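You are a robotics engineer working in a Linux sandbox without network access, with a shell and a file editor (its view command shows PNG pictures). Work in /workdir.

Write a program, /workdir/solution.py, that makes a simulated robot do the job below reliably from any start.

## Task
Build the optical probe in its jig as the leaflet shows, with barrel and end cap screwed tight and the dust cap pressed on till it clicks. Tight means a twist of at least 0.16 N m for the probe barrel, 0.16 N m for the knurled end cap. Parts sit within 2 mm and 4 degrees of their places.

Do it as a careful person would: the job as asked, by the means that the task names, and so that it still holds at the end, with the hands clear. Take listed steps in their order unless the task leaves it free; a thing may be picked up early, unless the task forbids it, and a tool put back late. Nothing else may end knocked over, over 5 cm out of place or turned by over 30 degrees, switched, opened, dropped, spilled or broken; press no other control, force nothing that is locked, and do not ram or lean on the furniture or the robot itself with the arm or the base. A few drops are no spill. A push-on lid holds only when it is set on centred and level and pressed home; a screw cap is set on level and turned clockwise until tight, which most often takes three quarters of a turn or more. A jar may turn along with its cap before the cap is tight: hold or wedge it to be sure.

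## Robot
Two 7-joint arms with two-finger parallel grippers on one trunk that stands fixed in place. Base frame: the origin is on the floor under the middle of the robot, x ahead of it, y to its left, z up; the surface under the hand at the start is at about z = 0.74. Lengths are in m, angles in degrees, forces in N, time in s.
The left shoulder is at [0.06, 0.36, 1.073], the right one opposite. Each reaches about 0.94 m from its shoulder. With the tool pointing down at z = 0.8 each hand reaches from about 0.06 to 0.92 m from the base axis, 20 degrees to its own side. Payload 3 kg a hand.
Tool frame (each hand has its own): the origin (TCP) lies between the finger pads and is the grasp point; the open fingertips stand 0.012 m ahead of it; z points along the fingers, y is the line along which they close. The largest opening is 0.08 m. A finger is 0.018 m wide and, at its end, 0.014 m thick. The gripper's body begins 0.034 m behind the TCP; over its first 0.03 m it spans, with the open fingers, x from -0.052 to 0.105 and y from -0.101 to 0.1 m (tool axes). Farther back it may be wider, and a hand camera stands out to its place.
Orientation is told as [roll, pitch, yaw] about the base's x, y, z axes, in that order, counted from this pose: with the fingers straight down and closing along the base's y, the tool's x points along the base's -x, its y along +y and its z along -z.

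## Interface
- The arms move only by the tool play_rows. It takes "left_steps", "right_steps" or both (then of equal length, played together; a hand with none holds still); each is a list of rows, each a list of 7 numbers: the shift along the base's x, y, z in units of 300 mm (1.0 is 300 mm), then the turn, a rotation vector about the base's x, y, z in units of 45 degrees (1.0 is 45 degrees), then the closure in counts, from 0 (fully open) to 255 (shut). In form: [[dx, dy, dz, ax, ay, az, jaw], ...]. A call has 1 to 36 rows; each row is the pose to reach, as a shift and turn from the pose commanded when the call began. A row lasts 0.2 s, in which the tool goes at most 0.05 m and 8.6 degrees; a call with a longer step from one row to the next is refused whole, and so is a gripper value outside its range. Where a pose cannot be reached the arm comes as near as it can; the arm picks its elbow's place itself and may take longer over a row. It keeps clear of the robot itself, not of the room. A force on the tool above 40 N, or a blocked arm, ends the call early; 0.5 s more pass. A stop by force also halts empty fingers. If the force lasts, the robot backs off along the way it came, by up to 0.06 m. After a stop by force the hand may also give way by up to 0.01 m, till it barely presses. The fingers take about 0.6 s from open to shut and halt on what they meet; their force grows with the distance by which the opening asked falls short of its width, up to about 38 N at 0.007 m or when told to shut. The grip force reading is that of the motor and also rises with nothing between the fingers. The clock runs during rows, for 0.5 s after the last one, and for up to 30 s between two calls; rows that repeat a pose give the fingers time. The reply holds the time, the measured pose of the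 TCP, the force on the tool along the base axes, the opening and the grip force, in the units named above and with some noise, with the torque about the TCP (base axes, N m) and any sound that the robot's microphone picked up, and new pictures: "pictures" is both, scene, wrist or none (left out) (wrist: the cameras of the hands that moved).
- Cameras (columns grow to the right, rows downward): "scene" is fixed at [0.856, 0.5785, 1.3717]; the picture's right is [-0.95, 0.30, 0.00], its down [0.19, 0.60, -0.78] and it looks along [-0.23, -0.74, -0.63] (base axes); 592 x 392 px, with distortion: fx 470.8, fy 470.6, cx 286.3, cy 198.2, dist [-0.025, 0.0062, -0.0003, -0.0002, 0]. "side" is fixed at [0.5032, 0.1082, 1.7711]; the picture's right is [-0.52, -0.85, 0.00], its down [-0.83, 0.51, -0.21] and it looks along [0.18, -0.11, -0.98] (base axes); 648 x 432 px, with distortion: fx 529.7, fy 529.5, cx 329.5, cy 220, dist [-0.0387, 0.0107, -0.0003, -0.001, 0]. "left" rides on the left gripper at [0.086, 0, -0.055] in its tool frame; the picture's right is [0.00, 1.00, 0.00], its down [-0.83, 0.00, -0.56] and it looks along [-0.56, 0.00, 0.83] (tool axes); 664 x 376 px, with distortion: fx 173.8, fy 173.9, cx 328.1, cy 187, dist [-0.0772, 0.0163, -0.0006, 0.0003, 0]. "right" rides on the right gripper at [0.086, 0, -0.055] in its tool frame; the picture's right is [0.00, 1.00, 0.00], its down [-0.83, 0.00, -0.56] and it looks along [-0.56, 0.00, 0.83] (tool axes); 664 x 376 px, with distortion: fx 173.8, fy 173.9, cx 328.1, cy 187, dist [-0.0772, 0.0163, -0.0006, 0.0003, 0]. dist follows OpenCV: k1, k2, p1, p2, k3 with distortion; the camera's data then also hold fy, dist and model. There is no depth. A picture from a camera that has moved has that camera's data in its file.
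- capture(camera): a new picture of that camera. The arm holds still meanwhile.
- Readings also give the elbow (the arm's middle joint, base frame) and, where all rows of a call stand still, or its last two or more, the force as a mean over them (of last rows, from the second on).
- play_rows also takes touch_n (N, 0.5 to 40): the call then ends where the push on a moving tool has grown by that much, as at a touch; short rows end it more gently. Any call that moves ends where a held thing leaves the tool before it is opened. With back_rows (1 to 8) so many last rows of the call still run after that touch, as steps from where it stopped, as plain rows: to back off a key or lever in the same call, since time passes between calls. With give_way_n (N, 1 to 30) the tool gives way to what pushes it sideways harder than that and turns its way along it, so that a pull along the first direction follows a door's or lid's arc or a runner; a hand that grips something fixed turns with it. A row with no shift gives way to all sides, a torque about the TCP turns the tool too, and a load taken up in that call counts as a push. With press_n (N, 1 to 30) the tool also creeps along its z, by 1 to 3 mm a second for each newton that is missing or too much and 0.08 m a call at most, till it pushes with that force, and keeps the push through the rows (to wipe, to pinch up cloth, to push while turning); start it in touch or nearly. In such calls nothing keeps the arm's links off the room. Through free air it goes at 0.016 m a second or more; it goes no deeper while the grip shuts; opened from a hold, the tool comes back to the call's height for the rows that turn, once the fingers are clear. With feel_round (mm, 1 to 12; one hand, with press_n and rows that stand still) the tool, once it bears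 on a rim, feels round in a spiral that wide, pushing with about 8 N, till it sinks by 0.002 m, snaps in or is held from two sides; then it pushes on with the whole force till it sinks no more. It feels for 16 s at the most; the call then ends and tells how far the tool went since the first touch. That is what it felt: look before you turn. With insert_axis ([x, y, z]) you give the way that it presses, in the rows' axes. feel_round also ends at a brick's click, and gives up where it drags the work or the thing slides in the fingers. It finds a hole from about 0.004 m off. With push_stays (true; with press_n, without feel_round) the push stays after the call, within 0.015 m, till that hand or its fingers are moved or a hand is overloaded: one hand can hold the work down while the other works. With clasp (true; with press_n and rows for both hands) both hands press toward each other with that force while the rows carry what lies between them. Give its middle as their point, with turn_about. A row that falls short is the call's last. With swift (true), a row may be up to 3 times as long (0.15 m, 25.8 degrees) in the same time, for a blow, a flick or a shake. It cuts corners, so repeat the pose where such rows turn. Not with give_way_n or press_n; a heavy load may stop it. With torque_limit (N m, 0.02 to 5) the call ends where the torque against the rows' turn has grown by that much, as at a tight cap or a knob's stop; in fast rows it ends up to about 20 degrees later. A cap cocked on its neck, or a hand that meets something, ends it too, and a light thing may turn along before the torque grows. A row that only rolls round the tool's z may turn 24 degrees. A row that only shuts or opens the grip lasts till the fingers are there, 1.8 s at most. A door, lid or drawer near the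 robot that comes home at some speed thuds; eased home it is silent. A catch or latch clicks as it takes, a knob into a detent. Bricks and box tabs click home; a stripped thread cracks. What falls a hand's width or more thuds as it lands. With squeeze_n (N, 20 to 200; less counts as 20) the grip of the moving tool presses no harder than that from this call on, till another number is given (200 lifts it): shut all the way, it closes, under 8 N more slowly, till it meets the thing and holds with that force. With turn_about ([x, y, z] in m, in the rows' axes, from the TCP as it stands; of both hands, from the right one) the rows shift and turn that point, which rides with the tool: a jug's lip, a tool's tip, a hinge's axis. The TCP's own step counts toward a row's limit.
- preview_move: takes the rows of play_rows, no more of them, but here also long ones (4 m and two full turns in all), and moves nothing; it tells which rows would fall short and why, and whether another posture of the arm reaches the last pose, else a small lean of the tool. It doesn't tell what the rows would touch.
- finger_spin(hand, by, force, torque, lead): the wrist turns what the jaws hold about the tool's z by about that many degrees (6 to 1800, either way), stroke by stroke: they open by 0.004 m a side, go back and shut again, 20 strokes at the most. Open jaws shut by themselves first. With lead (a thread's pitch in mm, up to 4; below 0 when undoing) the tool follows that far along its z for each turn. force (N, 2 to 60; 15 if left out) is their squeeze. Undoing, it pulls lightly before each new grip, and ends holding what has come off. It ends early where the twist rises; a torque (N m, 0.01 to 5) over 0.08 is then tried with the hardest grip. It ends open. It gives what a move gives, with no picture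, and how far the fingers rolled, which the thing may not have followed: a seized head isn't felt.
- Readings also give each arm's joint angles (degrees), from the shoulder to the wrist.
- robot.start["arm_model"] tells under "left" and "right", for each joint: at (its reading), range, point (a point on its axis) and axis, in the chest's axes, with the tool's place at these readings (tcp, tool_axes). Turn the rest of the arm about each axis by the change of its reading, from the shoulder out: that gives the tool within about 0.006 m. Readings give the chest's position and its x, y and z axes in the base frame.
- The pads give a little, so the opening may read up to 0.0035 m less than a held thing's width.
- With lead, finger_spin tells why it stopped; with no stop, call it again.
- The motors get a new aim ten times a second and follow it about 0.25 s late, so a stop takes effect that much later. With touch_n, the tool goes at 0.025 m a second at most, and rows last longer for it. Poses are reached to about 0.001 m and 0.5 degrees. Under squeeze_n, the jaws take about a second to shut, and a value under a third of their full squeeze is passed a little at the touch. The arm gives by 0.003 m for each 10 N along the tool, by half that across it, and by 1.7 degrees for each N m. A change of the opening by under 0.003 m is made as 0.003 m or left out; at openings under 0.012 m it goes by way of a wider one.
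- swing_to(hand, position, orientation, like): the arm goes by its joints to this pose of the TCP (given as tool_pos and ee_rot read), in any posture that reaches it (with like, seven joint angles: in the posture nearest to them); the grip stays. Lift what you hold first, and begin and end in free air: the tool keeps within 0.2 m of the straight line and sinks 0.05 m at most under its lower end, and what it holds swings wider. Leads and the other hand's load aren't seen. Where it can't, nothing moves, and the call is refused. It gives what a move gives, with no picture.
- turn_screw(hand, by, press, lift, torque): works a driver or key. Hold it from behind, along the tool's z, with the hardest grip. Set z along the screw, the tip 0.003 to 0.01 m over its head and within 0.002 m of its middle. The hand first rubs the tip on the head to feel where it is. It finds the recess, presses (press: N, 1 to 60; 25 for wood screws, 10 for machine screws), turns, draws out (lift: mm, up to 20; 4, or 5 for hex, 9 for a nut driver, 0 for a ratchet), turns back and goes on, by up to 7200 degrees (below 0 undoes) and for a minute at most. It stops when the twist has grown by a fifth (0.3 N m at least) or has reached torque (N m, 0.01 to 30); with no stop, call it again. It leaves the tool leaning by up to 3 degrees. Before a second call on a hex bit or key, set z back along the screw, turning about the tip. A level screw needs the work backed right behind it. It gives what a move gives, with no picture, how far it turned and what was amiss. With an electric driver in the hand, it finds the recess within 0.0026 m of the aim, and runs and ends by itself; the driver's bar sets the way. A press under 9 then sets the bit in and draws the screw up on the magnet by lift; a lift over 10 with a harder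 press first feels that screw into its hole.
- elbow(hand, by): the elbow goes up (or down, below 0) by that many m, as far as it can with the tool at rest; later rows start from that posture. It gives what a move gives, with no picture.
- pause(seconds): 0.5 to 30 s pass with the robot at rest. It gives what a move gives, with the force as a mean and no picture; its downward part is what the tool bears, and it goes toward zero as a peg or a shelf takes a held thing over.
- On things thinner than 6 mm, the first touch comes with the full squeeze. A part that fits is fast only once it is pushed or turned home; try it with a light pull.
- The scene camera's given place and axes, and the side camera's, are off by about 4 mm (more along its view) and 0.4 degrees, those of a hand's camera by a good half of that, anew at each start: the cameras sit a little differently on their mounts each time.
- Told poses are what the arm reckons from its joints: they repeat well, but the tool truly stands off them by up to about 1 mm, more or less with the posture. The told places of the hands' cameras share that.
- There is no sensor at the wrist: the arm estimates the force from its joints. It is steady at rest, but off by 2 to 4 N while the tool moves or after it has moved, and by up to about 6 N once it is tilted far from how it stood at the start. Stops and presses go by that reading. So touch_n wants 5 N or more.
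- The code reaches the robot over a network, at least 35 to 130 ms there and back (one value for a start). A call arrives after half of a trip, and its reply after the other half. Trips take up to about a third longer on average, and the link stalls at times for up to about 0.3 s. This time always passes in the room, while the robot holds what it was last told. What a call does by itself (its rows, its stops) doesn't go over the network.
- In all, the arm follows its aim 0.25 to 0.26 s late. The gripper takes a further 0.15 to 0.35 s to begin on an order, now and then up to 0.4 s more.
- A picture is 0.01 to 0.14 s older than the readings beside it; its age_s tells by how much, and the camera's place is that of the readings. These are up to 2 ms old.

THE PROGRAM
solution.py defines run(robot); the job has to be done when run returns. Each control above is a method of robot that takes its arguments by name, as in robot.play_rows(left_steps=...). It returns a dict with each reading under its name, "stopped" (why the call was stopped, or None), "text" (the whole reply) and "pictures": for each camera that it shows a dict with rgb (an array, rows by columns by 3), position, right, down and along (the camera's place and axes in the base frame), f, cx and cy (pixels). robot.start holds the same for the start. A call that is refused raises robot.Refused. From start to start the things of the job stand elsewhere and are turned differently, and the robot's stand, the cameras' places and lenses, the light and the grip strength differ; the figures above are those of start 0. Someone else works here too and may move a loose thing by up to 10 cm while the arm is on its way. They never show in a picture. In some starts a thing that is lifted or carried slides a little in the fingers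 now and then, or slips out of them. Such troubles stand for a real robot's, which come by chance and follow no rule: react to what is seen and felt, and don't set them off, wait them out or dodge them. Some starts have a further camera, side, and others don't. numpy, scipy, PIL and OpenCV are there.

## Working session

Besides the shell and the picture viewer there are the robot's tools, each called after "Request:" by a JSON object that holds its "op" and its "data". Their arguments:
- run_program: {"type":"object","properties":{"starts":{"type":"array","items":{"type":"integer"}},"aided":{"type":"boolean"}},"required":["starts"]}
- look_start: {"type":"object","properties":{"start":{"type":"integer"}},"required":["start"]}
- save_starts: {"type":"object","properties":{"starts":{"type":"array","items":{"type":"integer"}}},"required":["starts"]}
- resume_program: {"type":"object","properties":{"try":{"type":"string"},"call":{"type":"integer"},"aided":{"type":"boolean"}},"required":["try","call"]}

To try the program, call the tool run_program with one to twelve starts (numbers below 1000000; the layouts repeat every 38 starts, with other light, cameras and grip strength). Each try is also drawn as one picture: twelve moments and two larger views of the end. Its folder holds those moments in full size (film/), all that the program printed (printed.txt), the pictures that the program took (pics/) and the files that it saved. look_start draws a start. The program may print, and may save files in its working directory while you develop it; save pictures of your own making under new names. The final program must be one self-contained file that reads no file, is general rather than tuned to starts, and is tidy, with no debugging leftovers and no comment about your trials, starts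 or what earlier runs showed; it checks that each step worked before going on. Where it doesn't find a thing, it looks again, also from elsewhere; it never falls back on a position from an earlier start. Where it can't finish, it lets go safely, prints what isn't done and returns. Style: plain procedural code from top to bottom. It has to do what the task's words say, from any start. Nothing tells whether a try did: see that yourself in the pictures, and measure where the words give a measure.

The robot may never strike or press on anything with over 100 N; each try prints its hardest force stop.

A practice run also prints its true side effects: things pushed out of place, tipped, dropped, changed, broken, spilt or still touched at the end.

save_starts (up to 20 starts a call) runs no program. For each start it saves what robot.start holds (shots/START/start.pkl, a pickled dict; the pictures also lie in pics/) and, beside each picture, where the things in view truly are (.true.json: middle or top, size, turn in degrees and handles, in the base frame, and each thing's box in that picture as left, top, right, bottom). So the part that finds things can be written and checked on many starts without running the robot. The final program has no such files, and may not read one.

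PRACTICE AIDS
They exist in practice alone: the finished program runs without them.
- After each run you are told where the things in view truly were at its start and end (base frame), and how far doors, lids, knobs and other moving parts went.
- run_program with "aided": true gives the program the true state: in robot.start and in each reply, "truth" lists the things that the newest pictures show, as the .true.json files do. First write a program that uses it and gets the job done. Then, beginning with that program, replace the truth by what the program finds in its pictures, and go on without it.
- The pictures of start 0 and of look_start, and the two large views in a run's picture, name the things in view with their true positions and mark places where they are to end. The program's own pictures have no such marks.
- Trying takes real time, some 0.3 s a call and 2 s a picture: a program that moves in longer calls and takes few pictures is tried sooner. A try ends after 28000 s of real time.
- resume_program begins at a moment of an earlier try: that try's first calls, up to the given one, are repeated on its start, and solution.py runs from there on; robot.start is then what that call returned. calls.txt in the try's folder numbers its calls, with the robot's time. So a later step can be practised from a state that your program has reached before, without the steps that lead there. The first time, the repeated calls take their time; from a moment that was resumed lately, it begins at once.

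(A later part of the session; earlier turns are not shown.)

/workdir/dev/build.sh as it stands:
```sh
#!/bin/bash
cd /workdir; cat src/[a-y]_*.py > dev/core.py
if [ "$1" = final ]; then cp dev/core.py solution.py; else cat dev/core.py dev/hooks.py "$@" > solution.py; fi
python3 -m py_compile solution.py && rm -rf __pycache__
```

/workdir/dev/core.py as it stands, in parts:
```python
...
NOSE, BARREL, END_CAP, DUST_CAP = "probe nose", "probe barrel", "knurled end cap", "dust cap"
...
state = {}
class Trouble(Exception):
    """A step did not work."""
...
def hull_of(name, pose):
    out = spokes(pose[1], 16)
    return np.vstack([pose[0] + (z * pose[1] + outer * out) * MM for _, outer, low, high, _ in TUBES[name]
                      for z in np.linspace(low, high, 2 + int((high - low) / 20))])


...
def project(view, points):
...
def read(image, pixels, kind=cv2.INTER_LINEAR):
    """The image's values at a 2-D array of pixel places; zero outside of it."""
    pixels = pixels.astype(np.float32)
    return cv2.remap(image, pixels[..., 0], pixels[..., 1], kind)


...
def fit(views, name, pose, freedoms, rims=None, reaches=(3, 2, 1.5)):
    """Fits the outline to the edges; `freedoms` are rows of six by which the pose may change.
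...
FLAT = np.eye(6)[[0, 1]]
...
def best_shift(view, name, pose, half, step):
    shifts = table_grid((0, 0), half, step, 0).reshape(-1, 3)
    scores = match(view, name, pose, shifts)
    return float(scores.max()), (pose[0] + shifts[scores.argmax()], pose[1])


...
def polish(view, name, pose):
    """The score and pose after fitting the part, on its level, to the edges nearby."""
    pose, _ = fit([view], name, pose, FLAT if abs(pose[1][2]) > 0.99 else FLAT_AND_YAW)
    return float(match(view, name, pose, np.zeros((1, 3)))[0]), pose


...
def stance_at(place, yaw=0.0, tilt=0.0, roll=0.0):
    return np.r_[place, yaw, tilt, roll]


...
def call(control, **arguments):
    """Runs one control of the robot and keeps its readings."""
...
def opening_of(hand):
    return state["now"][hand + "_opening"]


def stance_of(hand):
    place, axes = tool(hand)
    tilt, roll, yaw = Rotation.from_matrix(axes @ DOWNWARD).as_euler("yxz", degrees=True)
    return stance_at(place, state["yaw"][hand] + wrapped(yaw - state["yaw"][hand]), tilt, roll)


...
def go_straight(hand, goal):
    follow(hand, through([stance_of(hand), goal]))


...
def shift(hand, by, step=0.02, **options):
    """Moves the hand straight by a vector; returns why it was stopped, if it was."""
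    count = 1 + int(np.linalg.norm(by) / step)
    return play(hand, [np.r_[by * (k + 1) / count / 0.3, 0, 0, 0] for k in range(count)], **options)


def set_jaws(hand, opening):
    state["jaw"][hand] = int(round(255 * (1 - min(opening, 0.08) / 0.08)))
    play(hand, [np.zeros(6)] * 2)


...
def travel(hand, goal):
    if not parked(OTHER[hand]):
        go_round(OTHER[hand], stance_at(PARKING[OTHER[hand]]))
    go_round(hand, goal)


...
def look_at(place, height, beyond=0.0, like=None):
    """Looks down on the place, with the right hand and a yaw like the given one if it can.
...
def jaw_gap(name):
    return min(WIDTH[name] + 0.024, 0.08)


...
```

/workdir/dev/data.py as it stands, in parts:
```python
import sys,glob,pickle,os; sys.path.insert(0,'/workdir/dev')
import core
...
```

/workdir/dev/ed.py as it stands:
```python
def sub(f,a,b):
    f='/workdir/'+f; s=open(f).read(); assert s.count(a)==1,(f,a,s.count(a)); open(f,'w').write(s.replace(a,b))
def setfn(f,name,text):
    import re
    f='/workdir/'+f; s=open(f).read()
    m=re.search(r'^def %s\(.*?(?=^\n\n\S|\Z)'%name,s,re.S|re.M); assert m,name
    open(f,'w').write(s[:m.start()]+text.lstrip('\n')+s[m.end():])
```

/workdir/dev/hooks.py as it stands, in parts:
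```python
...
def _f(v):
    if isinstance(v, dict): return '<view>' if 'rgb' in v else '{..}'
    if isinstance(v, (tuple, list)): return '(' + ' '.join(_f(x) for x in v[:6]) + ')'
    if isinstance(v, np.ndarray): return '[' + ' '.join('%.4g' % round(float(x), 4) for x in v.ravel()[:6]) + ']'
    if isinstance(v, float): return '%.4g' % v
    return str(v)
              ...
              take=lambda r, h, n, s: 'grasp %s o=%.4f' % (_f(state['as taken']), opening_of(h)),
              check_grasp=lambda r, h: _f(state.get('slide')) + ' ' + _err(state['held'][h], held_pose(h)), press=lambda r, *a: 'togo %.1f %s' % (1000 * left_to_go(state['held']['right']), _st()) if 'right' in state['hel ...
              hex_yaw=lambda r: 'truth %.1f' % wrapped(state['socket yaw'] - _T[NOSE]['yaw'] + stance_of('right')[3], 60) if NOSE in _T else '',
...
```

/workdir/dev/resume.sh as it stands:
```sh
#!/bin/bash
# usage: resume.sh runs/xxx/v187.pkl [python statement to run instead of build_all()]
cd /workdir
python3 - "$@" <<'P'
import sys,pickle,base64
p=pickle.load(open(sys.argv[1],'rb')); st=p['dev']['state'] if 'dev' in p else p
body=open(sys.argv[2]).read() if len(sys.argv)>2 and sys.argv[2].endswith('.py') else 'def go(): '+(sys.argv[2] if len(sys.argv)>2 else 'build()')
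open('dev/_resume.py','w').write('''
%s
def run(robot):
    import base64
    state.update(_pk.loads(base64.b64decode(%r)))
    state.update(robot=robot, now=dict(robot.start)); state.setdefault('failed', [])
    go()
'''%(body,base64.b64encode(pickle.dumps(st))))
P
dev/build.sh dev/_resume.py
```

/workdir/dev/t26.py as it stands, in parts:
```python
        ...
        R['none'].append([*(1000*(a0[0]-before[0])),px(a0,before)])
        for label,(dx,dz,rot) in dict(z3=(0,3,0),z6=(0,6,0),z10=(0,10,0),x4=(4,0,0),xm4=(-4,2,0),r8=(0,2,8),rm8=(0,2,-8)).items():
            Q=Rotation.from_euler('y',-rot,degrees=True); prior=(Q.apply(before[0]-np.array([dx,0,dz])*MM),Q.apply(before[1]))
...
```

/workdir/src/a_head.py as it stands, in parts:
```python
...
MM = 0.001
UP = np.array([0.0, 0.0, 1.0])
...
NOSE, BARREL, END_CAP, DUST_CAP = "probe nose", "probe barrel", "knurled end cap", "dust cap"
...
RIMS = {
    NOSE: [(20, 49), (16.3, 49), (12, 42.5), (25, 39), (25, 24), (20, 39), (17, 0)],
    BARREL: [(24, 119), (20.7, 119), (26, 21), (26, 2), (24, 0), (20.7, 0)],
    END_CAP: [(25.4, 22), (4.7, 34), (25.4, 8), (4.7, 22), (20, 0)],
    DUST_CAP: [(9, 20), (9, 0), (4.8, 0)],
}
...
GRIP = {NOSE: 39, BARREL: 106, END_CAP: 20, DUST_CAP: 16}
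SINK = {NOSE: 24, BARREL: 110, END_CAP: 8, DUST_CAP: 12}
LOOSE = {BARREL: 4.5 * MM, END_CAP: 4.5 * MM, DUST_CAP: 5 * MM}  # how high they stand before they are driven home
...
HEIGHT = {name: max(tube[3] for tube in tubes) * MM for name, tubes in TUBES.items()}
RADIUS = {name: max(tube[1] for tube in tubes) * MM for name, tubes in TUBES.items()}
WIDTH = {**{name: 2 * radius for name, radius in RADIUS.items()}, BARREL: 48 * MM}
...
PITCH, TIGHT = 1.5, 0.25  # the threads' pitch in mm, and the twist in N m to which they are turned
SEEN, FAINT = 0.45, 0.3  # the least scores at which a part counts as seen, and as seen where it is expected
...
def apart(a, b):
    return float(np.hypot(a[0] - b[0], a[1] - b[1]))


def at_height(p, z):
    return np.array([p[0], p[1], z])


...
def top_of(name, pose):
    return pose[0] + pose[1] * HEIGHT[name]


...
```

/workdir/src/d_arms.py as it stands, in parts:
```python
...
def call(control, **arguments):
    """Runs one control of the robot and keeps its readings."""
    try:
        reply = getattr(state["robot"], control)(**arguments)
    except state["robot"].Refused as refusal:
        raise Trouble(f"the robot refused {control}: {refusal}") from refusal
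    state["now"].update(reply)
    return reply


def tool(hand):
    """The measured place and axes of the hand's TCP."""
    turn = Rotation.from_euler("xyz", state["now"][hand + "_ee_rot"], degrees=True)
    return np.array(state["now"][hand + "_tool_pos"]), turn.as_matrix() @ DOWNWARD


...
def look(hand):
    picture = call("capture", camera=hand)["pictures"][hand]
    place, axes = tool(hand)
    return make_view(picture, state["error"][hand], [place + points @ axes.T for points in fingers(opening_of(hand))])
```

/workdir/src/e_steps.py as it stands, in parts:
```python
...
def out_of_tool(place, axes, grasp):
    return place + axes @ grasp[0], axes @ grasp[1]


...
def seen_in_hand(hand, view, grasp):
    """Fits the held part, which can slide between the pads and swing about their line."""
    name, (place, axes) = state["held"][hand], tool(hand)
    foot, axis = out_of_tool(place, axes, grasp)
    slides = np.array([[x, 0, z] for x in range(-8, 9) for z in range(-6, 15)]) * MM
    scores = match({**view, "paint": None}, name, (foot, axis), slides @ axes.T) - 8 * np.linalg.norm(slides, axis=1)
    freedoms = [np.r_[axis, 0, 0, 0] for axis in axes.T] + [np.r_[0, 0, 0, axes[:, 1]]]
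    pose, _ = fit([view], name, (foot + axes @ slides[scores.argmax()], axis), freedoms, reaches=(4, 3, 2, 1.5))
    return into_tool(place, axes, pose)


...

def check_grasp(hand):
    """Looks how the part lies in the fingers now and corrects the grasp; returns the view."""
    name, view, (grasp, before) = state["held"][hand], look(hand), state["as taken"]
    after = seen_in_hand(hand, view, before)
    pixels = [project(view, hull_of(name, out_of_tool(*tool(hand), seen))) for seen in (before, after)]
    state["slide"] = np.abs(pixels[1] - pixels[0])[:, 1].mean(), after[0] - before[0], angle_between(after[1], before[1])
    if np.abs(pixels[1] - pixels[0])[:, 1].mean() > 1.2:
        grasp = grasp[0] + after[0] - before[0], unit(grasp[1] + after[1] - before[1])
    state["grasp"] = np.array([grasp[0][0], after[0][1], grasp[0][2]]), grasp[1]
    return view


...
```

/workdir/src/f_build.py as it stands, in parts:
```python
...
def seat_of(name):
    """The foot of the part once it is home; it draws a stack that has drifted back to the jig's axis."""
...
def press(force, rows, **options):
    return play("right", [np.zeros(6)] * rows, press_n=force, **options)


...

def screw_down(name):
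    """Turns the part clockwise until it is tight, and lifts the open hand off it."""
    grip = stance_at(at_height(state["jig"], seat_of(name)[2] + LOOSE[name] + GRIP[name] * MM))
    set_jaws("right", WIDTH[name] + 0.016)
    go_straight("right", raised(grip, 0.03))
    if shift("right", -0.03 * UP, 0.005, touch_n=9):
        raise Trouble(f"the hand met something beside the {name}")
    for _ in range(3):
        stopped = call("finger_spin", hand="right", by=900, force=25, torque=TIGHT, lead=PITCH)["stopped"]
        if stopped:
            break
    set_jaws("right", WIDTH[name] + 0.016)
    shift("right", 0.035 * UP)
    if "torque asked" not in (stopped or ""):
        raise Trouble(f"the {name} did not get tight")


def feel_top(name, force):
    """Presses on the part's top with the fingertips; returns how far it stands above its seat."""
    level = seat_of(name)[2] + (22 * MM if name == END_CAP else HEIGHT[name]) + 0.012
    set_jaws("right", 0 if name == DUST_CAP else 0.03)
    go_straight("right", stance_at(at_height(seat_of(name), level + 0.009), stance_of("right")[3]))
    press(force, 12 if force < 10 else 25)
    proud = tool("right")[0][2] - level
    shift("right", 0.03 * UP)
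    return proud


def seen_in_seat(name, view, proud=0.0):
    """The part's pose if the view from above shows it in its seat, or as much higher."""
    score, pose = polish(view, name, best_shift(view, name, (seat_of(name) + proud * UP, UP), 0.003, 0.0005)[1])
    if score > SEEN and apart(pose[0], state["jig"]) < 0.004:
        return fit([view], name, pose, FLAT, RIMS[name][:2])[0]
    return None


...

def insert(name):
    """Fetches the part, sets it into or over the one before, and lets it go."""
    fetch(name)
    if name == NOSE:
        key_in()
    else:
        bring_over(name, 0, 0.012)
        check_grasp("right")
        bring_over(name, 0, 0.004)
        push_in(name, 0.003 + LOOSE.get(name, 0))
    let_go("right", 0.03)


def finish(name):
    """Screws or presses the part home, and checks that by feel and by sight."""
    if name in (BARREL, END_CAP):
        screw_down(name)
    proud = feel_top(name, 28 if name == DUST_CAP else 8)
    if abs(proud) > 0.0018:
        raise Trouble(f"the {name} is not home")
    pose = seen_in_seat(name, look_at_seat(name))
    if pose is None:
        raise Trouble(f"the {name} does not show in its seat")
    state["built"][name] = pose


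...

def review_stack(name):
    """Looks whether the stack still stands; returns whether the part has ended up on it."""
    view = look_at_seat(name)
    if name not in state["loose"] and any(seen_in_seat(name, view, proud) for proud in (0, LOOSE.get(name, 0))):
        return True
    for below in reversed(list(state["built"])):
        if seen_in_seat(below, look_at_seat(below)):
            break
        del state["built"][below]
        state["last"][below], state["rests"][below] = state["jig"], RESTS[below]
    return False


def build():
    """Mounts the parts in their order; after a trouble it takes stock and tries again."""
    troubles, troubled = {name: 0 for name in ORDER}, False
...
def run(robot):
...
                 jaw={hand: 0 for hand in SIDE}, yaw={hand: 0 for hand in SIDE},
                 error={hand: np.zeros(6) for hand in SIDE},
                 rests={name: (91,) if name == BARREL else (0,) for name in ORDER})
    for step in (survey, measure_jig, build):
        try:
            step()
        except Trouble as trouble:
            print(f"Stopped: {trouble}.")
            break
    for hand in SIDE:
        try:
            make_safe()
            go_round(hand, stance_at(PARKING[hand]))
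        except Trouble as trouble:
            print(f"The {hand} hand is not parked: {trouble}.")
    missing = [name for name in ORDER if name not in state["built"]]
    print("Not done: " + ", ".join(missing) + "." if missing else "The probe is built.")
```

```bash
cd /workdir && cat runs/0*/log.txt | grep -o "{'heard.*" | sort | uniq -c; grep -B2 -A3 "heard': 'snap" runs/020_start6/log.txt | sed -E 's/ +/ /g' | cut -c1-150; grep -A14 "push_in dust" runs/020_start6/log.txt | sed -E 's/ +/ /g' | cut -c1-190;  grep -h -A4 "push_in dust" runs/020_start{0,1,3}/log.txt | grep togo | sed -E 's/ +/ /g' | cut -c1-120
```

```text
      5 {'heard': 'snap'}
      6 {'heard': 'thud'}
 921.4 435 feel_top dust cap 28
 924.1 437 press 28 25
 929.7 438 ! play_rows {'heard': 'snap'}
 929.7 438 -> None [0.763 -0.0988 0.9563 0.0037 -0.7 0.3] F[-1.6, -1.3, 28.1] o=0.0000
 930.6 439 -> 0.0003 
 933.2 441 -> None off [0.36 0.56] truth err [2. 1. 0.] tilt 0/0
 907.4 429 push_in dust cap 0.008
 907.4 429 press 10 12
 910.3 430 -> None togo 12.4 [0.7628 -0.1 0.9521 -0.0146 -8.4 -0.0989] F[0.2, -0.1, 9.8] o=0.0168
 910.3 430 press 10 10
 912.9 431 -> None togo 12.4 [0.7627 -0.0999 0.9521 -0.0146 -8.4 -0.0989] F[0.7, -0.4, 9.4] o=0.0168
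 912.9 431 press 12 3 feel_round=3
 916.1 432 ! play_rows stopped in row 3 (right hand): it sank and bears again, or is held from two sides; the commanded pose is now the measured one 
 916.1 432 -> stopped in row 3 (right hand): it sank and bears again, or is held from two sides; the commanded pose is now the measured one togo 2.2 [0.7637 -0.0988 0.9419 -0.0845 -8.9 0.098
 916.1 432 press 10 8
 918.2 433 -> None togo 1.5 [0.765 -0.0983 0.9412 -0.0687 -9 0.1975] F[-0.7, -1.9, 9.4] o=0.0168
 921.4 435 finish dust cap
 921.4 435 feel_top dust cap 28
 924.1 437 press 28 25
 929.7 438 ! play_rows {'heard': 'snap'}
 929.7 438 -> None [0.763 -0.0988 0.9563 0.0037 -0.7 0.3] F[-1.6, -1.3, 28.1] o=0.0000
 837.1 415 -> None togo 1.7 [0.7141 -0.1005 0.9415 0.3122 -7 0.0993] F[-0.1, 0.6, 9.7] o=0.0171
 811.9 416 -> None togo 0.8 [0.6084 -0.0996 0.9416 0.1 0 0.1] F[2.0, 0.7, 9.0] o=0.0169
 1099.6 545 -> None togo 1.1 [0.7093 -0.0999 0.9416 0.0021 -0.6 0.2] F[-0.1, 1.5, 10.2] o=0.0175
```

```bash
cd /workdir && python3 - <<'E'
import sys; sys.path.insert(0,'dev')
from ed import *
sub('src/e_steps.py','''    """Fits the held part, which can slide between the pads and swing about their line."""''','''    """Fits the held part, which can slide between the pads."""''')
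sub('src/e_steps.py','''    freedoms = [np.r_[axis, 0, 0, 0] for axis in axes.T] + [np.r_[0, 0, 0, axes[:, 1]]]
    pose, _ = fit([view], name, (foot + axes @ slides[scores.argmax()], axis), freedoms, reaches=(4, 3, 2, 1.5))
''','''    pose, _ = fit([view], name, (foot + axes @ slides[scores.argmax()], axis), np.eye(6)[:3], reaches=(3, 2, 1.5, 1.5))
''')
setfn('src/e_steps.py','check_grasp','''def check_grasp(hand):
    """Looks where the part is in the fingers now and corrects the grasp; returns the view."""
    name, view, ((foot, axis), before) = state["held"][hand], look(hand), state["as taken"]
    after = seen_in_hand(hand, view, before)
    pixels = [project(view, hull_of(name, out_of_tool(*tool(hand), seen))) for seen in (before, after)]
    if np.abs(pixels[1] - pixels[0])[:, 1].mean() > 1.6:
        foot = foot + after[0] - before[0]
    state["grasp"] = np.array([foot[0], after[0][1], foot[2]]), axis
    return view
''')
sub('src/d_arms.py','''    state["now"].update(reply)
''','''    state["now"].update(reply)
    state["clicked"] |= "snap" in str(reply.get("heard"))
''')
sub('src/f_build.py','''        raise Trouble(f"the {name} is not home")
''','''        raise Trouble(f"the {name} is not home")
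    if name == DUST_CAP and not state["clicked"]:
        raise Trouble(f"the {name} has not clicked")
''')
sub('src/f_build.py','failed=[],','failed=[], clicked=False,')
sub('dev/resume.sh',"state.setdefault('failed', [])","state.setdefault('failed', []); state.setdefault('clicked', False)")
sub('dev/hooks.py',"_f(state.get('slide')) + ' '","'slid %s ' % ((state['grasp'][0] - state['as taken'][0][0]) * 1000).round(1)")
E
dev/build.sh; sed -i 's/,r8=(0,2,8),rm8=(0,2,-8)//' dev/t26.py; python3 dev/t26.py; grep -n '"error"\|^_after' -A0 dev/hooks.py | head -3 | cut -c1-80
```

```text
none 50 [[0.3, 0.2, 0.3, 0.3], [0.7, 0.4, 0.6, 0.7], [1.4, 1.1, 1.0, 1.4]]
z3 50 [[0.0, 0.0, 0.0, 0.0], [0.0, 0.0, 0.0, 0.0], [3.6, 0.3, 4.3, 0.0]]
z6 50 [[0.0, 0.0, 0.0, 0.0], [0.0, 0.0, 0.0, 0.0], [3.6, 0.3, 4.3, 0.0]]
z10 50 [[0.0, 0.0, 0.0, 0.0], [0.0, 0.0, 0.0, 0.0], [3.6, 0.3, 4.3, 0.0]]
x4 50 [[0.0, 0.0, 0.0, 0.0], [0.0, 0.0, 0.0, 0.0], [0.1, 0.1, 0.1, 0.0]]
xm4 50 [[0.0, 0.0, 0.0, 0.0], [0.0, 0.0, 0.0, 0.0], [3.6, 0.3, 4.3, 0.0]]
badz6 Counter({'sure ring': 2})
badz10 Counter({'sure ring': 2})
badxm4 Counter({'sure ring': 2})
badz3 Counter({'sure ring': 1})
48:_after = dict(locate=lambda r, n: _err(n, r), survey=lambda r: ' '.join(n.spl
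```

```bash
cd /workdir && python3 - <<'E'
import sys; sys.path.insert(0,'dev')
from ed import *
sub('src/a_head.py','''LOOSE = {BARREL: 4.5 * MM, END_CAP: 4.5 * MM, DUST_CAP: 5 * MM}  # how high they stand before they are driven home''',
 '''LOOSE = {BARREL: 4.5 * MM, END_CAP: 4.5 * MM, DUST_CAP: 2 * MM}  # how high they stand before they are driven home''')
setfn('src/f_build.py','screw_down','''def reach_round(name, proud):
    """Lowers the open jaws round the part, which stands this far above its seat."""
    set_jaws("right", jaw_gap(name))
    travel("right", stance_at(seat_of(name) + (proud + GRIP[name] * MM + 0.035) * UP))
    if shift("right", -0.035 * UP, 0.005, touch_n=9):
        raise Trouble(f"the hand met something beside the {name}")


def screw_down(name):
    """Turns the part clockwise and lifts the open hand off it; returns whether it got tight."""
    reach_round(name, LOOSE[name])
    for _ in range(3):
        stopped = call("finger_spin", hand="right", by=900, force=25, torque=TIGHT, lead=PITCH)["stopped"]
        if stopped:
            break
    set_jaws("right", jaw_gap(name))
    shift("right", 0.035 * UP)
    return "torque asked" in (stopped or "")


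def take_off(name, proud):
    """Takes hold of a part that sits badly on the stack."""
    reach_round(name, proud / 2)
    set_jaws("right", 0)
    state["rests"][name] = RESTS[name]
    if opening_of("right") > WIDTH[name] - 0.012:
        state["held"]["right"], state["grasp"] = name, (np.array([0, 0, GRIP[name] * MM]), -UP)
''')
setfn('src/f_build.py','feel_top','''def feel_top(name, force, above=0.0):
    """Presses on the part's top with the fingertips; returns how far it stands above its seat.

    With `above`, the hand feels its way down from so much higher, and on past where the part should be.
    """
    level = seat_of(name)[2] + (22 * MM if name == END_CAP else HEIGHT[name]) + 0.012
    set_jaws("right", 0 if name == DUST_CAP else 0.03)
    stance = stance_at(at_height(seat_of(name), level + 0.009 + above), 0 if above else stance_of("right")[3])
    if above:
        travel("right", stance)
        shift("right", -above * UP, 0.004, touch_n=6)
    else:
        go_straight("right", stance)
    press(force, 25 if above or force > 10 else 12)
    proud = tool("right")[0][2] - level
    shift("right", (0.03 - min(proud, 0)) * UP)
    return proud
''')
s=open('src/f_build.py').read()
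a=s.index('def seen_in_seat'); b=s.index('def insert(name)')
s=s[:a]+'''def seen_in_seat(name):
    """The part's pose as a view from above shows it in its seat."""
    view = look_at(top_of(name, (seat_of(name), UP)), 0.1, like=0)
    score, pose = polish(view, name, best_shift(view, name, (seat_of(name), UP), 0.003, 0.0005)[1])
    if score < FAINT or apart(pose[0], state["jig"]) > 0.004:
        raise Trouble(f"the {name} does not show in its seat")
    return fit([view], name, pose, FLAT, RIMS[name][:2])[0]


'''+s[b:]
open('src/f_build.py','w').write(s)
setfn('src/f_build.py','finish','''def finish(name):
    """Screws or presses the part home, and checks that by feel and by sight."""
    threaded = name in (BARREL, END_CAP)
    tight = not threaded or screw_down(name)
    proud = feel_top(name, 28 if name == DUST_CAP else 8)
    if proud > (LOOSE[name] - MM if threaded else 0.0018):
        take_off(name, proud)
    if abs(proud) > 0.0018 or not tight or name == DUST_CAP and not state["clicked"]:
        raise Trouble(f"the {name} is not home")
    state["built"][name] = seen_in_seat(name)
''')
setfn('src/f_build.py','review_stack','''def review_stack(name):
    """Feels how high the stack stands; returns whether the part has ended up on it."""
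    proud = feel_top(name, 8, 0.05)
    level = seat_of(name)[2] + (22 * MM if name == END_CAP else HEIGHT[name]) + proud
    if level > seat_of(name)[2] + SINK[name] * MM + 0.003:
        state["loose"].pop(name, None)
        if proud > LOOSE.get(name, 0) + 0.003:
            take_off(name, proud)
            raise Trouble(f"the {name} sits badly on the stack")
        return True
    for below, pose in list(state["built"].items()):
        if top_of(below, pose)[2] > level + 0.003 + 0.012 * (below == END_CAP and name != DUST_CAP):
            del state["built"][below]
            state["last"][below], state["rests"][below] = state["jig"], RESTS[below]
    return False
''')
E
sed -n '/^def review_stack/,/^def build/p' src/f_build.py | head -3 >/dev/null; python3 - <<'E'
import sys; sys.path.insert(0,'/workdir/dev')
from ed import *
sub('src/f_build.py','''> level + 0.003 + 0.012 * (below == END_CAP and name != DUST_CAP):''','''> level + 0.003:''')
sub('src/f_build.py','''    level = seat_of(name)[2] + (22 * MM if name == END_CAP else HEIGHT[name]) + 0.012
''','''    level = seat_of(name)[2] + FACE[name] + 0.012
''')
sub('src/f_build.py','''    level = seat_of(name)[2] + (22 * MM if name == END_CAP else HEIGHT[name]) + proud
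''','''    level = seat_of(name)[2] + FACE[name] + proud
''')
sub('src/a_head.py','''RADIUS = {''','''FACE = {**HEIGHT, END_CAP: 22 * MM}  # how high above its foot the fingertips meet a part
RADIUS = {''')
E
dev/build.sh; ls runs/020_start6/s*.pkl | sed 's/.*\///' | tr '\n' ' '; grep -E "insert |finish " runs/020_start6/log.txt | awk '{printf "%s:%s%s ",$2,substr($3,1,1),substr($5,1,4)}'
```

```text
s033.pkl s074.pkl s102.pkl s105.pkl s111.pkl s134.pkl s137.pkl s143.pkl s159.pkl s162.pkl s168.pkl s190.pkl s193.pkl s199.pkl s235.pkl s238.pkl s244.pkl s264.pkl s267.pkl s273.pkl s296.pkl s299.pkl s305.pkl s318.pkl s321.pkl s327.pkl s362.pkl s366.pkl s379.pkl s396.pkl s399.pkl s412.pkl s429.pkl s435.pkl s441.pkl s442.pkl 74:inose 105:fnose 111:ilens 137:flens 143:itube 162:ftube 168:iaper 193:faper 199:ilens 238:flens 244:ibaff 267:fbaff 273:ifilt 299:ffilt 305:iring 321:fring 327:ibarr 366:fbarr 379:iend 399:fend 412:icap 435:fcap 
```

```bash
cd /workdir; wc -l src/*.py; cat src/a_head.py src/f_build.py
```

```text
  143 src/a_head.py
  196 src/b_pictures.py
  213 src/c_finding.py
  237 src/d_arms.py
  316 src/e_steps.py
  236 src/f_build.py
 1341 total
"""Builds the optical probe in its jig, in the order of the leaflet.

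The hand cameras find the things by matching the outlines of their known shapes. The right hand
assembles; a part that it cannot take from straight above is first stood on a free spot.

A pose of a part is (foot, axis): the middle of its lower end and the unit vector to its top.
A stance of a hand is (x, y, z, yaw, tilt, roll): tilt turns it about the line along which the
fingers close and lifts the camera's side when positive; roll slants that line.
"""
import cv2
import numpy as np
from scipy.optimize import least_squares
from scipy.spatial.transform import Rotation

MM = 0.001
UP = np.array([0.0, 0.0, 1.0])
TABLE = 0.74
PLATE = np.array([45, 60, 12]) * MM
BOSS, BOSS_TOP, SOCKET = 31.5 * MM, TABLE + 36 * MM, 32.2 * MM
HEX = 31.5 * MM
LEAFLET_LEAN = np.radians(30)

NOSE, BARREL, END_CAP, DUST_CAP = "probe nose", "probe barrel", "knurled end cap", "dust cap"
RINGS = {"blue lens cell": (22, "blue"), "spacer tube": (26, "brass"), "red aperture stop": (18, "red"),
         "green lens cell": (21, "green"), "black baffle ring": (18, "black"),
         "purple filter cell": (19, "purple"), "pressure ring": (18, "grey")}
ORDER = [NOSE, *RINGS, BARREL, END_CAP, DUST_CAP]

# Shapes in mm: tubes (inner radius, outer radius, from, to, paint) and the circles
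# (radius, height) that show as edges.
TUBES = {
    NOSE: [(0, 17, 0, 24, "grey"), (12, 25, 24, 39, "grey"), (0, 12, 39, 42, "glass"), (16.3, 20, 39, 49, "grey")],
    BARREL: [(20.7, 24, 0, 119, "black"), (24, 26, 2, 21, "ribs")],
    END_CAP: [(0, 20, 0, 8, "grey"), (0, 25.4, 8, 22, "grey"), (0, 4.7, 22, 34, "brass")],
    DUST_CAP: [(4.8, 9, 0, 13, "orange"), (0, 9, 13, 20, "orange")],
}
RIMS = {
    NOSE: [(20, 49), (16.3, 49), (12, 42.5), (25, 39), (25, 24), (20, 39), (17, 0)],
    BARREL: [(24, 119), (20.7, 119), (26, 21), (26, 2), (24, 0), (20.7, 0)],
    END_CAP: [(25.4, 22), (4.7, 34), (25.4, 8), (4.7, 22), (20, 0)],
    DUST_CAP: [(9, 20), (9, 0), (4.8, 0)],
}
# Where the TCP grips above the foot and how far the part sinks into the one before (mm), and
# the tilts at which it can come to rest when it has fallen.
GRIP = {NOSE: 39, BARREL: 106, END_CAP: 20, DUST_CAP: 16}
SINK = {NOSE: 24, BARREL: 110, END_CAP: 8, DUST_CAP: 12}
LOOSE = {BARREL: 4.5 * MM, END_CAP: 4.5 * MM, DUST_CAP: 2 * MM}  # how high they stand before they are driven home
RESTS = {NOSE: (0, 69, 90, 180), BARREL: (0, 91), END_CAP: (0, 57, 90, 150), DUST_CAP: (0, 90, 180)}
for ring, (tall, tone) in RINGS.items():
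    TUBES[ring] = [(12, 15.85, 0, 6, tone), (12, 20, 6, tall - 6, tone), (16.3, 20, tall - 6, tall, tone)]
    RIMS[ring] = [(20, tall), (16.3, tall), (12, tall - 6), (20, 6), (15.85, 0), (12, 0)]
    GRIP[ring], SINK[ring], RESTS[ring] = max(20, tall - 3), 6, (0, 57, 90, 180)
# On the table, what shows through their open bores tells these two from the nose with its window.
BORES = {name: [(0, 12, 0, 0.1, "not teal")] for name in ("pressure ring", "black baffle ring")}
HEIGHT = {name: max(tube[3] for tube in tubes) * MM for name, tubes in TUBES.items()}
FACE = {**HEIGHT, END_CAP: 22 * MM}  # how high above its foot the fingertips meet a part
RADIUS = {name: max(tube[1] for tube in tubes) * MM for name, tubes in TUBES.items()}
WIDTH = {**{name: 2 * radius for name, radius in RADIUS.items()}, BARREL: 48 * MM}

# Hues in degrees, in the plane of log(red / green) and log(blue / green) against the table's colour.
HUES = {"blue": 132, "brass": -69, "red": 2, "green": -155, "purple": 57, "orange": -43}
# The plainer a part looks, the later it is searched for, when the others are ruled out.
PLAIN = [BARREL, "black baffle ring", NOSE, END_CAP, "pressure ring"]
PITCH, TIGHT = 1.5, 0.25  # the threads' pitch in mm, and the twist in N m to which they are turned
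SEEN, FAINT = 0.45, 0.3  # the least scores at which a part counts as seen, and as seen where it is expected

state = {}


class Trouble(Exception):
    """A step did not work."""


def unit(v):
    return v / np.linalg.norm(v, axis=-1, keepdims=True)


def heading(angle):
    angle = np.radians(angle)
    return np.stack([np.cos(angle), np.sin(angle), 0 * angle], -1)


def bearing(v):
    return float(np.degrees(np.arctan2(v[1], v[0])))


def wrapped(angle, period=360):
    return (angle + period / 2) % period - period / 2


def angle_between(a, b):
    return float(np.degrees(np.arccos(np.clip(a @ b, -1, 1))))


def leaning(azimuth, tilt):
    return heading(azimuth) * np.sin(np.radians(tilt)) + UP * np.cos(np.radians(tilt))


def apart(a, b):
    return float(np.hypot(a[0] - b[0], a[1] - b[1]))


def at_height(p, z):
    return np.array([p[0], p[1], z])


def spokes(axis, count):
    first = unit(np.cross(axis, [1.0, 0, 0] if abs(axis[2]) > 0.7 else UP))
    angles = (np.arange(count) + 0.5)[:, None] * 2 * np.pi / count
    return np.cos(angles) * first + np.sin(angles) * np.cross(axis, first)


def box(x, y, z, step=1000):
    """Points on the faces of a box whose spans are given in mm."""
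    ticks = [np.linspace(low, high, 2 + int((high - low) / step)) for low, high in (x, y, z)]
    points = np.stack(np.meshgrid(*ticks), -1).reshape(-1, 3)
    return points[((points == points[0]) | (points == points[-1])).any(1)] * MM


def middle(name, pose):
    return pose[0] + pose[1] * HEIGHT[name] / 2


def top_of(name, pose):
    return pose[0] + pose[1] * HEIGHT[name]


def upright(pose):
    return pose[1][2] > 0.99


def hull_of(name, pose):
    out = spokes(pose[1], 16)
    return np.vstack([pose[0] + (z * pose[1] + outer * out) * MM for _, outer, low, high, _ in TUBES[name]
                      for z in np.linspace(low, high, 2 + int((high - low) / 20))])


def resting(name, place, axis, level=TABLE):
    """The pose with this axis and its middle over `place` in which the part touches the level."""
    lowest = min(z * axis[2] - outer * np.hypot(axis[0], axis[1])
                 for _, outer, low, high, _ in TUBES[name] for z in (low, high))
    return at_height(at_height(place, 0) - axis * HEIGHT[name] / 2, level - lowest * MM), axis



# ---------------------------------------------------------------- building

def seat_of(name):
    """The foot of the part once it is home; it draws a stack that has drifted back to the jig's axis."""
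    if name == NOSE:
        return state["jig"] - SINK[name] * MM * UP
    below = ORDER[ORDER.index(name) - 1]
    top = top_of(below, state["built"][below])
    drift = at_height(top - state["jig"], 0)
    return top - drift * min(1, MM / max(np.linalg.norm(drift), 1e-6)) - SINK[name] * MM * UP


def plumb_tilt():
    """The hand's tilt at which the held part stands upright."""
    return float(np.degrees(np.arctan2(state["grasp"][1][0], -state["grasp"][1][2])))


def bring_over(name, yaw, gap):
    """Holds the part upright with its foot this far above the mouth that it goes into."""
    stance = stance_at(seat_of(name) + (SINK[name] * MM + gap) * UP, yaw, plumb_tilt())
    stance[:3] -= axes_of(stance) @ state["grasp"][0]
    if apart(stance, tool("right")[0]) < 0.01:
        go_straight("right", stance)
    else:
        travel("right", stance)
    settle("right", stance)


def left_to_go(name):
    return held_pose("right")[0][2] - seat_of(name)[2]


def press(force, rows, **options):
    return play("right", [np.zeros(6)] * rows, press_n=force, **options)


def push_in(name, short):
    """Presses the part down to within `short` of its seat, feeling for the mouth if it stands on the rim."""
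    for _ in range(7):
        before = left_to_go(name)
        press(10, int(np.clip(8 + (before - short) / 0.002, 8, 24)))
        if left_to_go(name) < short:
            return
        if left_to_go(name) > before - 0.002:
            press(12, 3, feel_round=3)
    raise Trouble(f"the {name} did not go in")


def hex_yaw():
    """The hand's yaw, nearest to straight, at which the held nose's flats line up with the socket's."""
    turns, scores = np.arange(0, 60, 0.5), 0
    for gap in (0.05, 0.02):
        bring_over(NOSE, 0, gap)
        scores = scores + hex_scores(check_grasp("right"), held_pose("right"), turns + stance_of("right")[3])
    return wrapped(state["socket yaw"] - turns[scores.argmax()], 60)


def key_in():
    """Presses the nose into the socket, trying yaws farther and farther off while it does not sink."""
    for offset in (0, -21, 21):
        yaw = hex_yaw() + offset
        for turn in (0, -3, 3, -6, 6, -9, 9):
            bring_over(NOSE, yaw + turn, 0.001)
            press(10, 10)
            if left_to_go(NOSE) > 0.016:
                press(10, 12, give_way_n=2)
            if left_to_go(NOSE) < 0.016:
                push_in(NOSE, 0.002)
                return
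    raise Trouble(f"the {NOSE} did not go in")


def reach_round(name, proud):
    """Lowers the open jaws round the part, which stands this far above its seat."""
    set_jaws("right", jaw_gap(name))
    travel("right", stance_at(seat_of(name) + (proud + GRIP[name] * MM + 0.035) * UP))
    if shift("right", -0.035 * UP, 0.005, touch_n=9):
        raise Trouble(f"the hand met something beside the {name}")


def screw_down(name):
    """Turns the part clockwise and lifts the open hand off it; returns whether it got tight."""
    reach_round(name, LOOSE[name])
    for _ in range(3):
        stopped = call("finger_spin", hand="right", by=900, force=25, torque=TIGHT, lead=PITCH)["stopped"]
        if stopped:
            break
    set_jaws("right", jaw_gap(name))
    shift("right", 0.035 * UP)
    return "torque asked" in (stopped or "")


def take_off(name, proud):
    """Takes hold of a part that sits badly on the stack."""
    reach_round(name, proud / 2)
    set_jaws("right", 0)
    state["rests"][name] = RESTS[name]
    if opening_of("right") > WIDTH[name] - 0.012:
        state["held"]["right"], state["grasp"] = name, (np.array([0, 0, GRIP[name] * MM]), -UP)


def feel_top(name, force, above=0.0):
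    """Presses on the part's top with the fingertips; returns how far it stands above its seat.

    With `above`, the hand feels its way down from so much higher, and on past where the part should be.
    """
    level = seat_of(name)[2] + FACE[name] + 0.012
    set_jaws("right", 0 if name == DUST_CAP else 0.03)
    stance = stance_at(at_height(seat_of(name), level + 0.009 + above), 0 if above else stance_of("right")[3])
    if above:
        travel("right", stance)
        shift("right", -above * UP, 0.004, touch_n=6)
    else:
        go_straight("right", stance)
    press(force, 25 if above or force > 10 else 12)
    proud = tool("right")[0][2] - level
    shift("right", (0.03 - min(proud, 0)) * UP)
    return proud


def seen_in_seat(name):
    """The part's pose as a view from above shows it in its seat."""
    view = look_at(top_of(name, (seat_of(name), UP)), 0.1, like=0)
    score, pose = polish(view, name, best_shift(view, name, (seat_of(name), UP), 0.003, 0.0005)[1])
    if score < FAINT or apart(pose[0], state["jig"]) > 0.004:
        raise Trouble(f"the {name} does not show in its seat")
    return fit([view], name, pose, FLAT, RIMS[name][:2])[0]


def insert(name):
    """Fetches the part, sets it into or over the one before, and lets it go."""
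    fetch(name)
    if name == NOSE:
        key_in()
    else:
        bring_over(name, 0, 0.012)
        check_grasp("right")
        bring_over(name, 0, 0.004)
        push_in(name, 0.003 + LOOSE.get(name, 0))
    let_go("right", 0.03)


def finish(name):
    """Screws or presses the part home, and checks that by feel and by sight."""
    threaded = name in (BARREL, END_CAP)
    tight = not threaded or screw_down(name)
    proud = feel_top(name, 28 if name == DUST_CAP else 8)
    if proud > (LOOSE[name] - MM if threaded else 0.0018):
        take_off(name, proud)
    if abs(proud) > 0.0018 or not tight or name == DUST_CAP and not state["clicked"]:
        raise Trouble(f"the {name} is not home")
    state["built"][name] = seen_in_seat(name)


def clear_round_jig(name):
    """Moves the later parts aside that the growing stack would put out of reach."""
    for later in ORDER[ORDER.index(name) + 1:]:
        pose = state["loose"].get(later)
        if pose and not gets_at(later, pose, SIDE) and plan_move(later, pose, False):
            move_aside(later, locate(later), stand=False)


def make_safe():
    """Frees the hands after a step went wrong: a held part goes back on the table."""
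    for hand in SIDE:
        if hand in state["held"]:
            tilt = plumb_tilt() if abs(plumb_tilt() - stance_of(hand)[4]) < 45 else stance_of(hand)[4]
            target = next(spots_for(hand, state["held"][hand], state["grasp"], tilt, stance_of(hand)), None)
            if target is None:
                raise Trouble(f"there is no free spot for the {state['held'][hand]}")
            put_down(hand, target)
        elif room(hand, stance_of(hand), opening_of(hand), floor=0.04, ease=0) < 0.02:
            set_jaws(hand, max(opening_of(hand) + 0.012, 0.06))
            shift(hand, 0.04 * UP)
            if tool(hand)[0][2] > 1.0:
                go_straight(hand, stance_at(PARKING[hand]))


def review_stack(name):
    """Feels how high the stack stands; returns whether the part has ended up on it."""
    proud = feel_top(name, 8, 0.05)
    level = seat_of(name)[2] + FACE[name] + proud
    if level > seat_of(name)[2] + SINK[name] * MM + 0.003:
        state["loose"].pop(name, None)
        if proud > LOOSE.get(name, 0) + 0.003:
            take_off(name, proud)
            raise Trouble(f"the {name} sits badly on the stack")
        return True
    for below, pose in list(state["built"].items()):
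        if top_of(below, pose)[2] > level + 0.003:
            del state["built"][below]
            state["last"][below], state["rests"][below] = state["jig"], RESTS[below]
    return False


def build():
    """Mounts the parts in their order; after a trouble it takes stock and tries again."""
    troubles, troubled = {name: 0 for name in ORDER}, False
    while len(state["built"]) < len(ORDER) and max(troubles.values()) < 8:
        name = ORDER[len(state["built"])]
        try:
            if troubled:
                make_safe()
            if not (troubled and review_stack(name)):
                name = ORDER[len(state["built"])]
                clear_round_jig(name)
                insert(name)
            finish(name)
            troubled = False
        except Trouble as trouble:
            print(f"While mounting the {name}: {trouble}.")
            troubles[name] += 1
            troubled = True


def run(robot):
    state.update(robot=robot, now=dict(robot.start), held={}, built={}, loose={}, last={}, failed=[], clicked=False,
                 jaw={hand: 0 for hand in SIDE}, yaw={hand: 0 for hand in SIDE},
                 error={hand: np.zeros(6) for hand in SIDE},
                 rests={name: (91,) if name == BARREL else (0,) for name in ORDER})
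    for step in (survey, measure_jig, build):
        try:
            step()
        except Trouble as trouble:
            print(f"Stopped: {trouble}.")
            break
    for hand in SIDE:
        try:
            make_safe()
            go_round(hand, stance_at(PARKING[hand]))
        except Trouble as trouble:
            print(f"The {hand} hand is not parked: {trouble}.")
    missing = [name for name in ORDER if name not in state["built"]]
    print("Not done: " + ", ".join(missing) + "." if missing else "The probe is built.")
```

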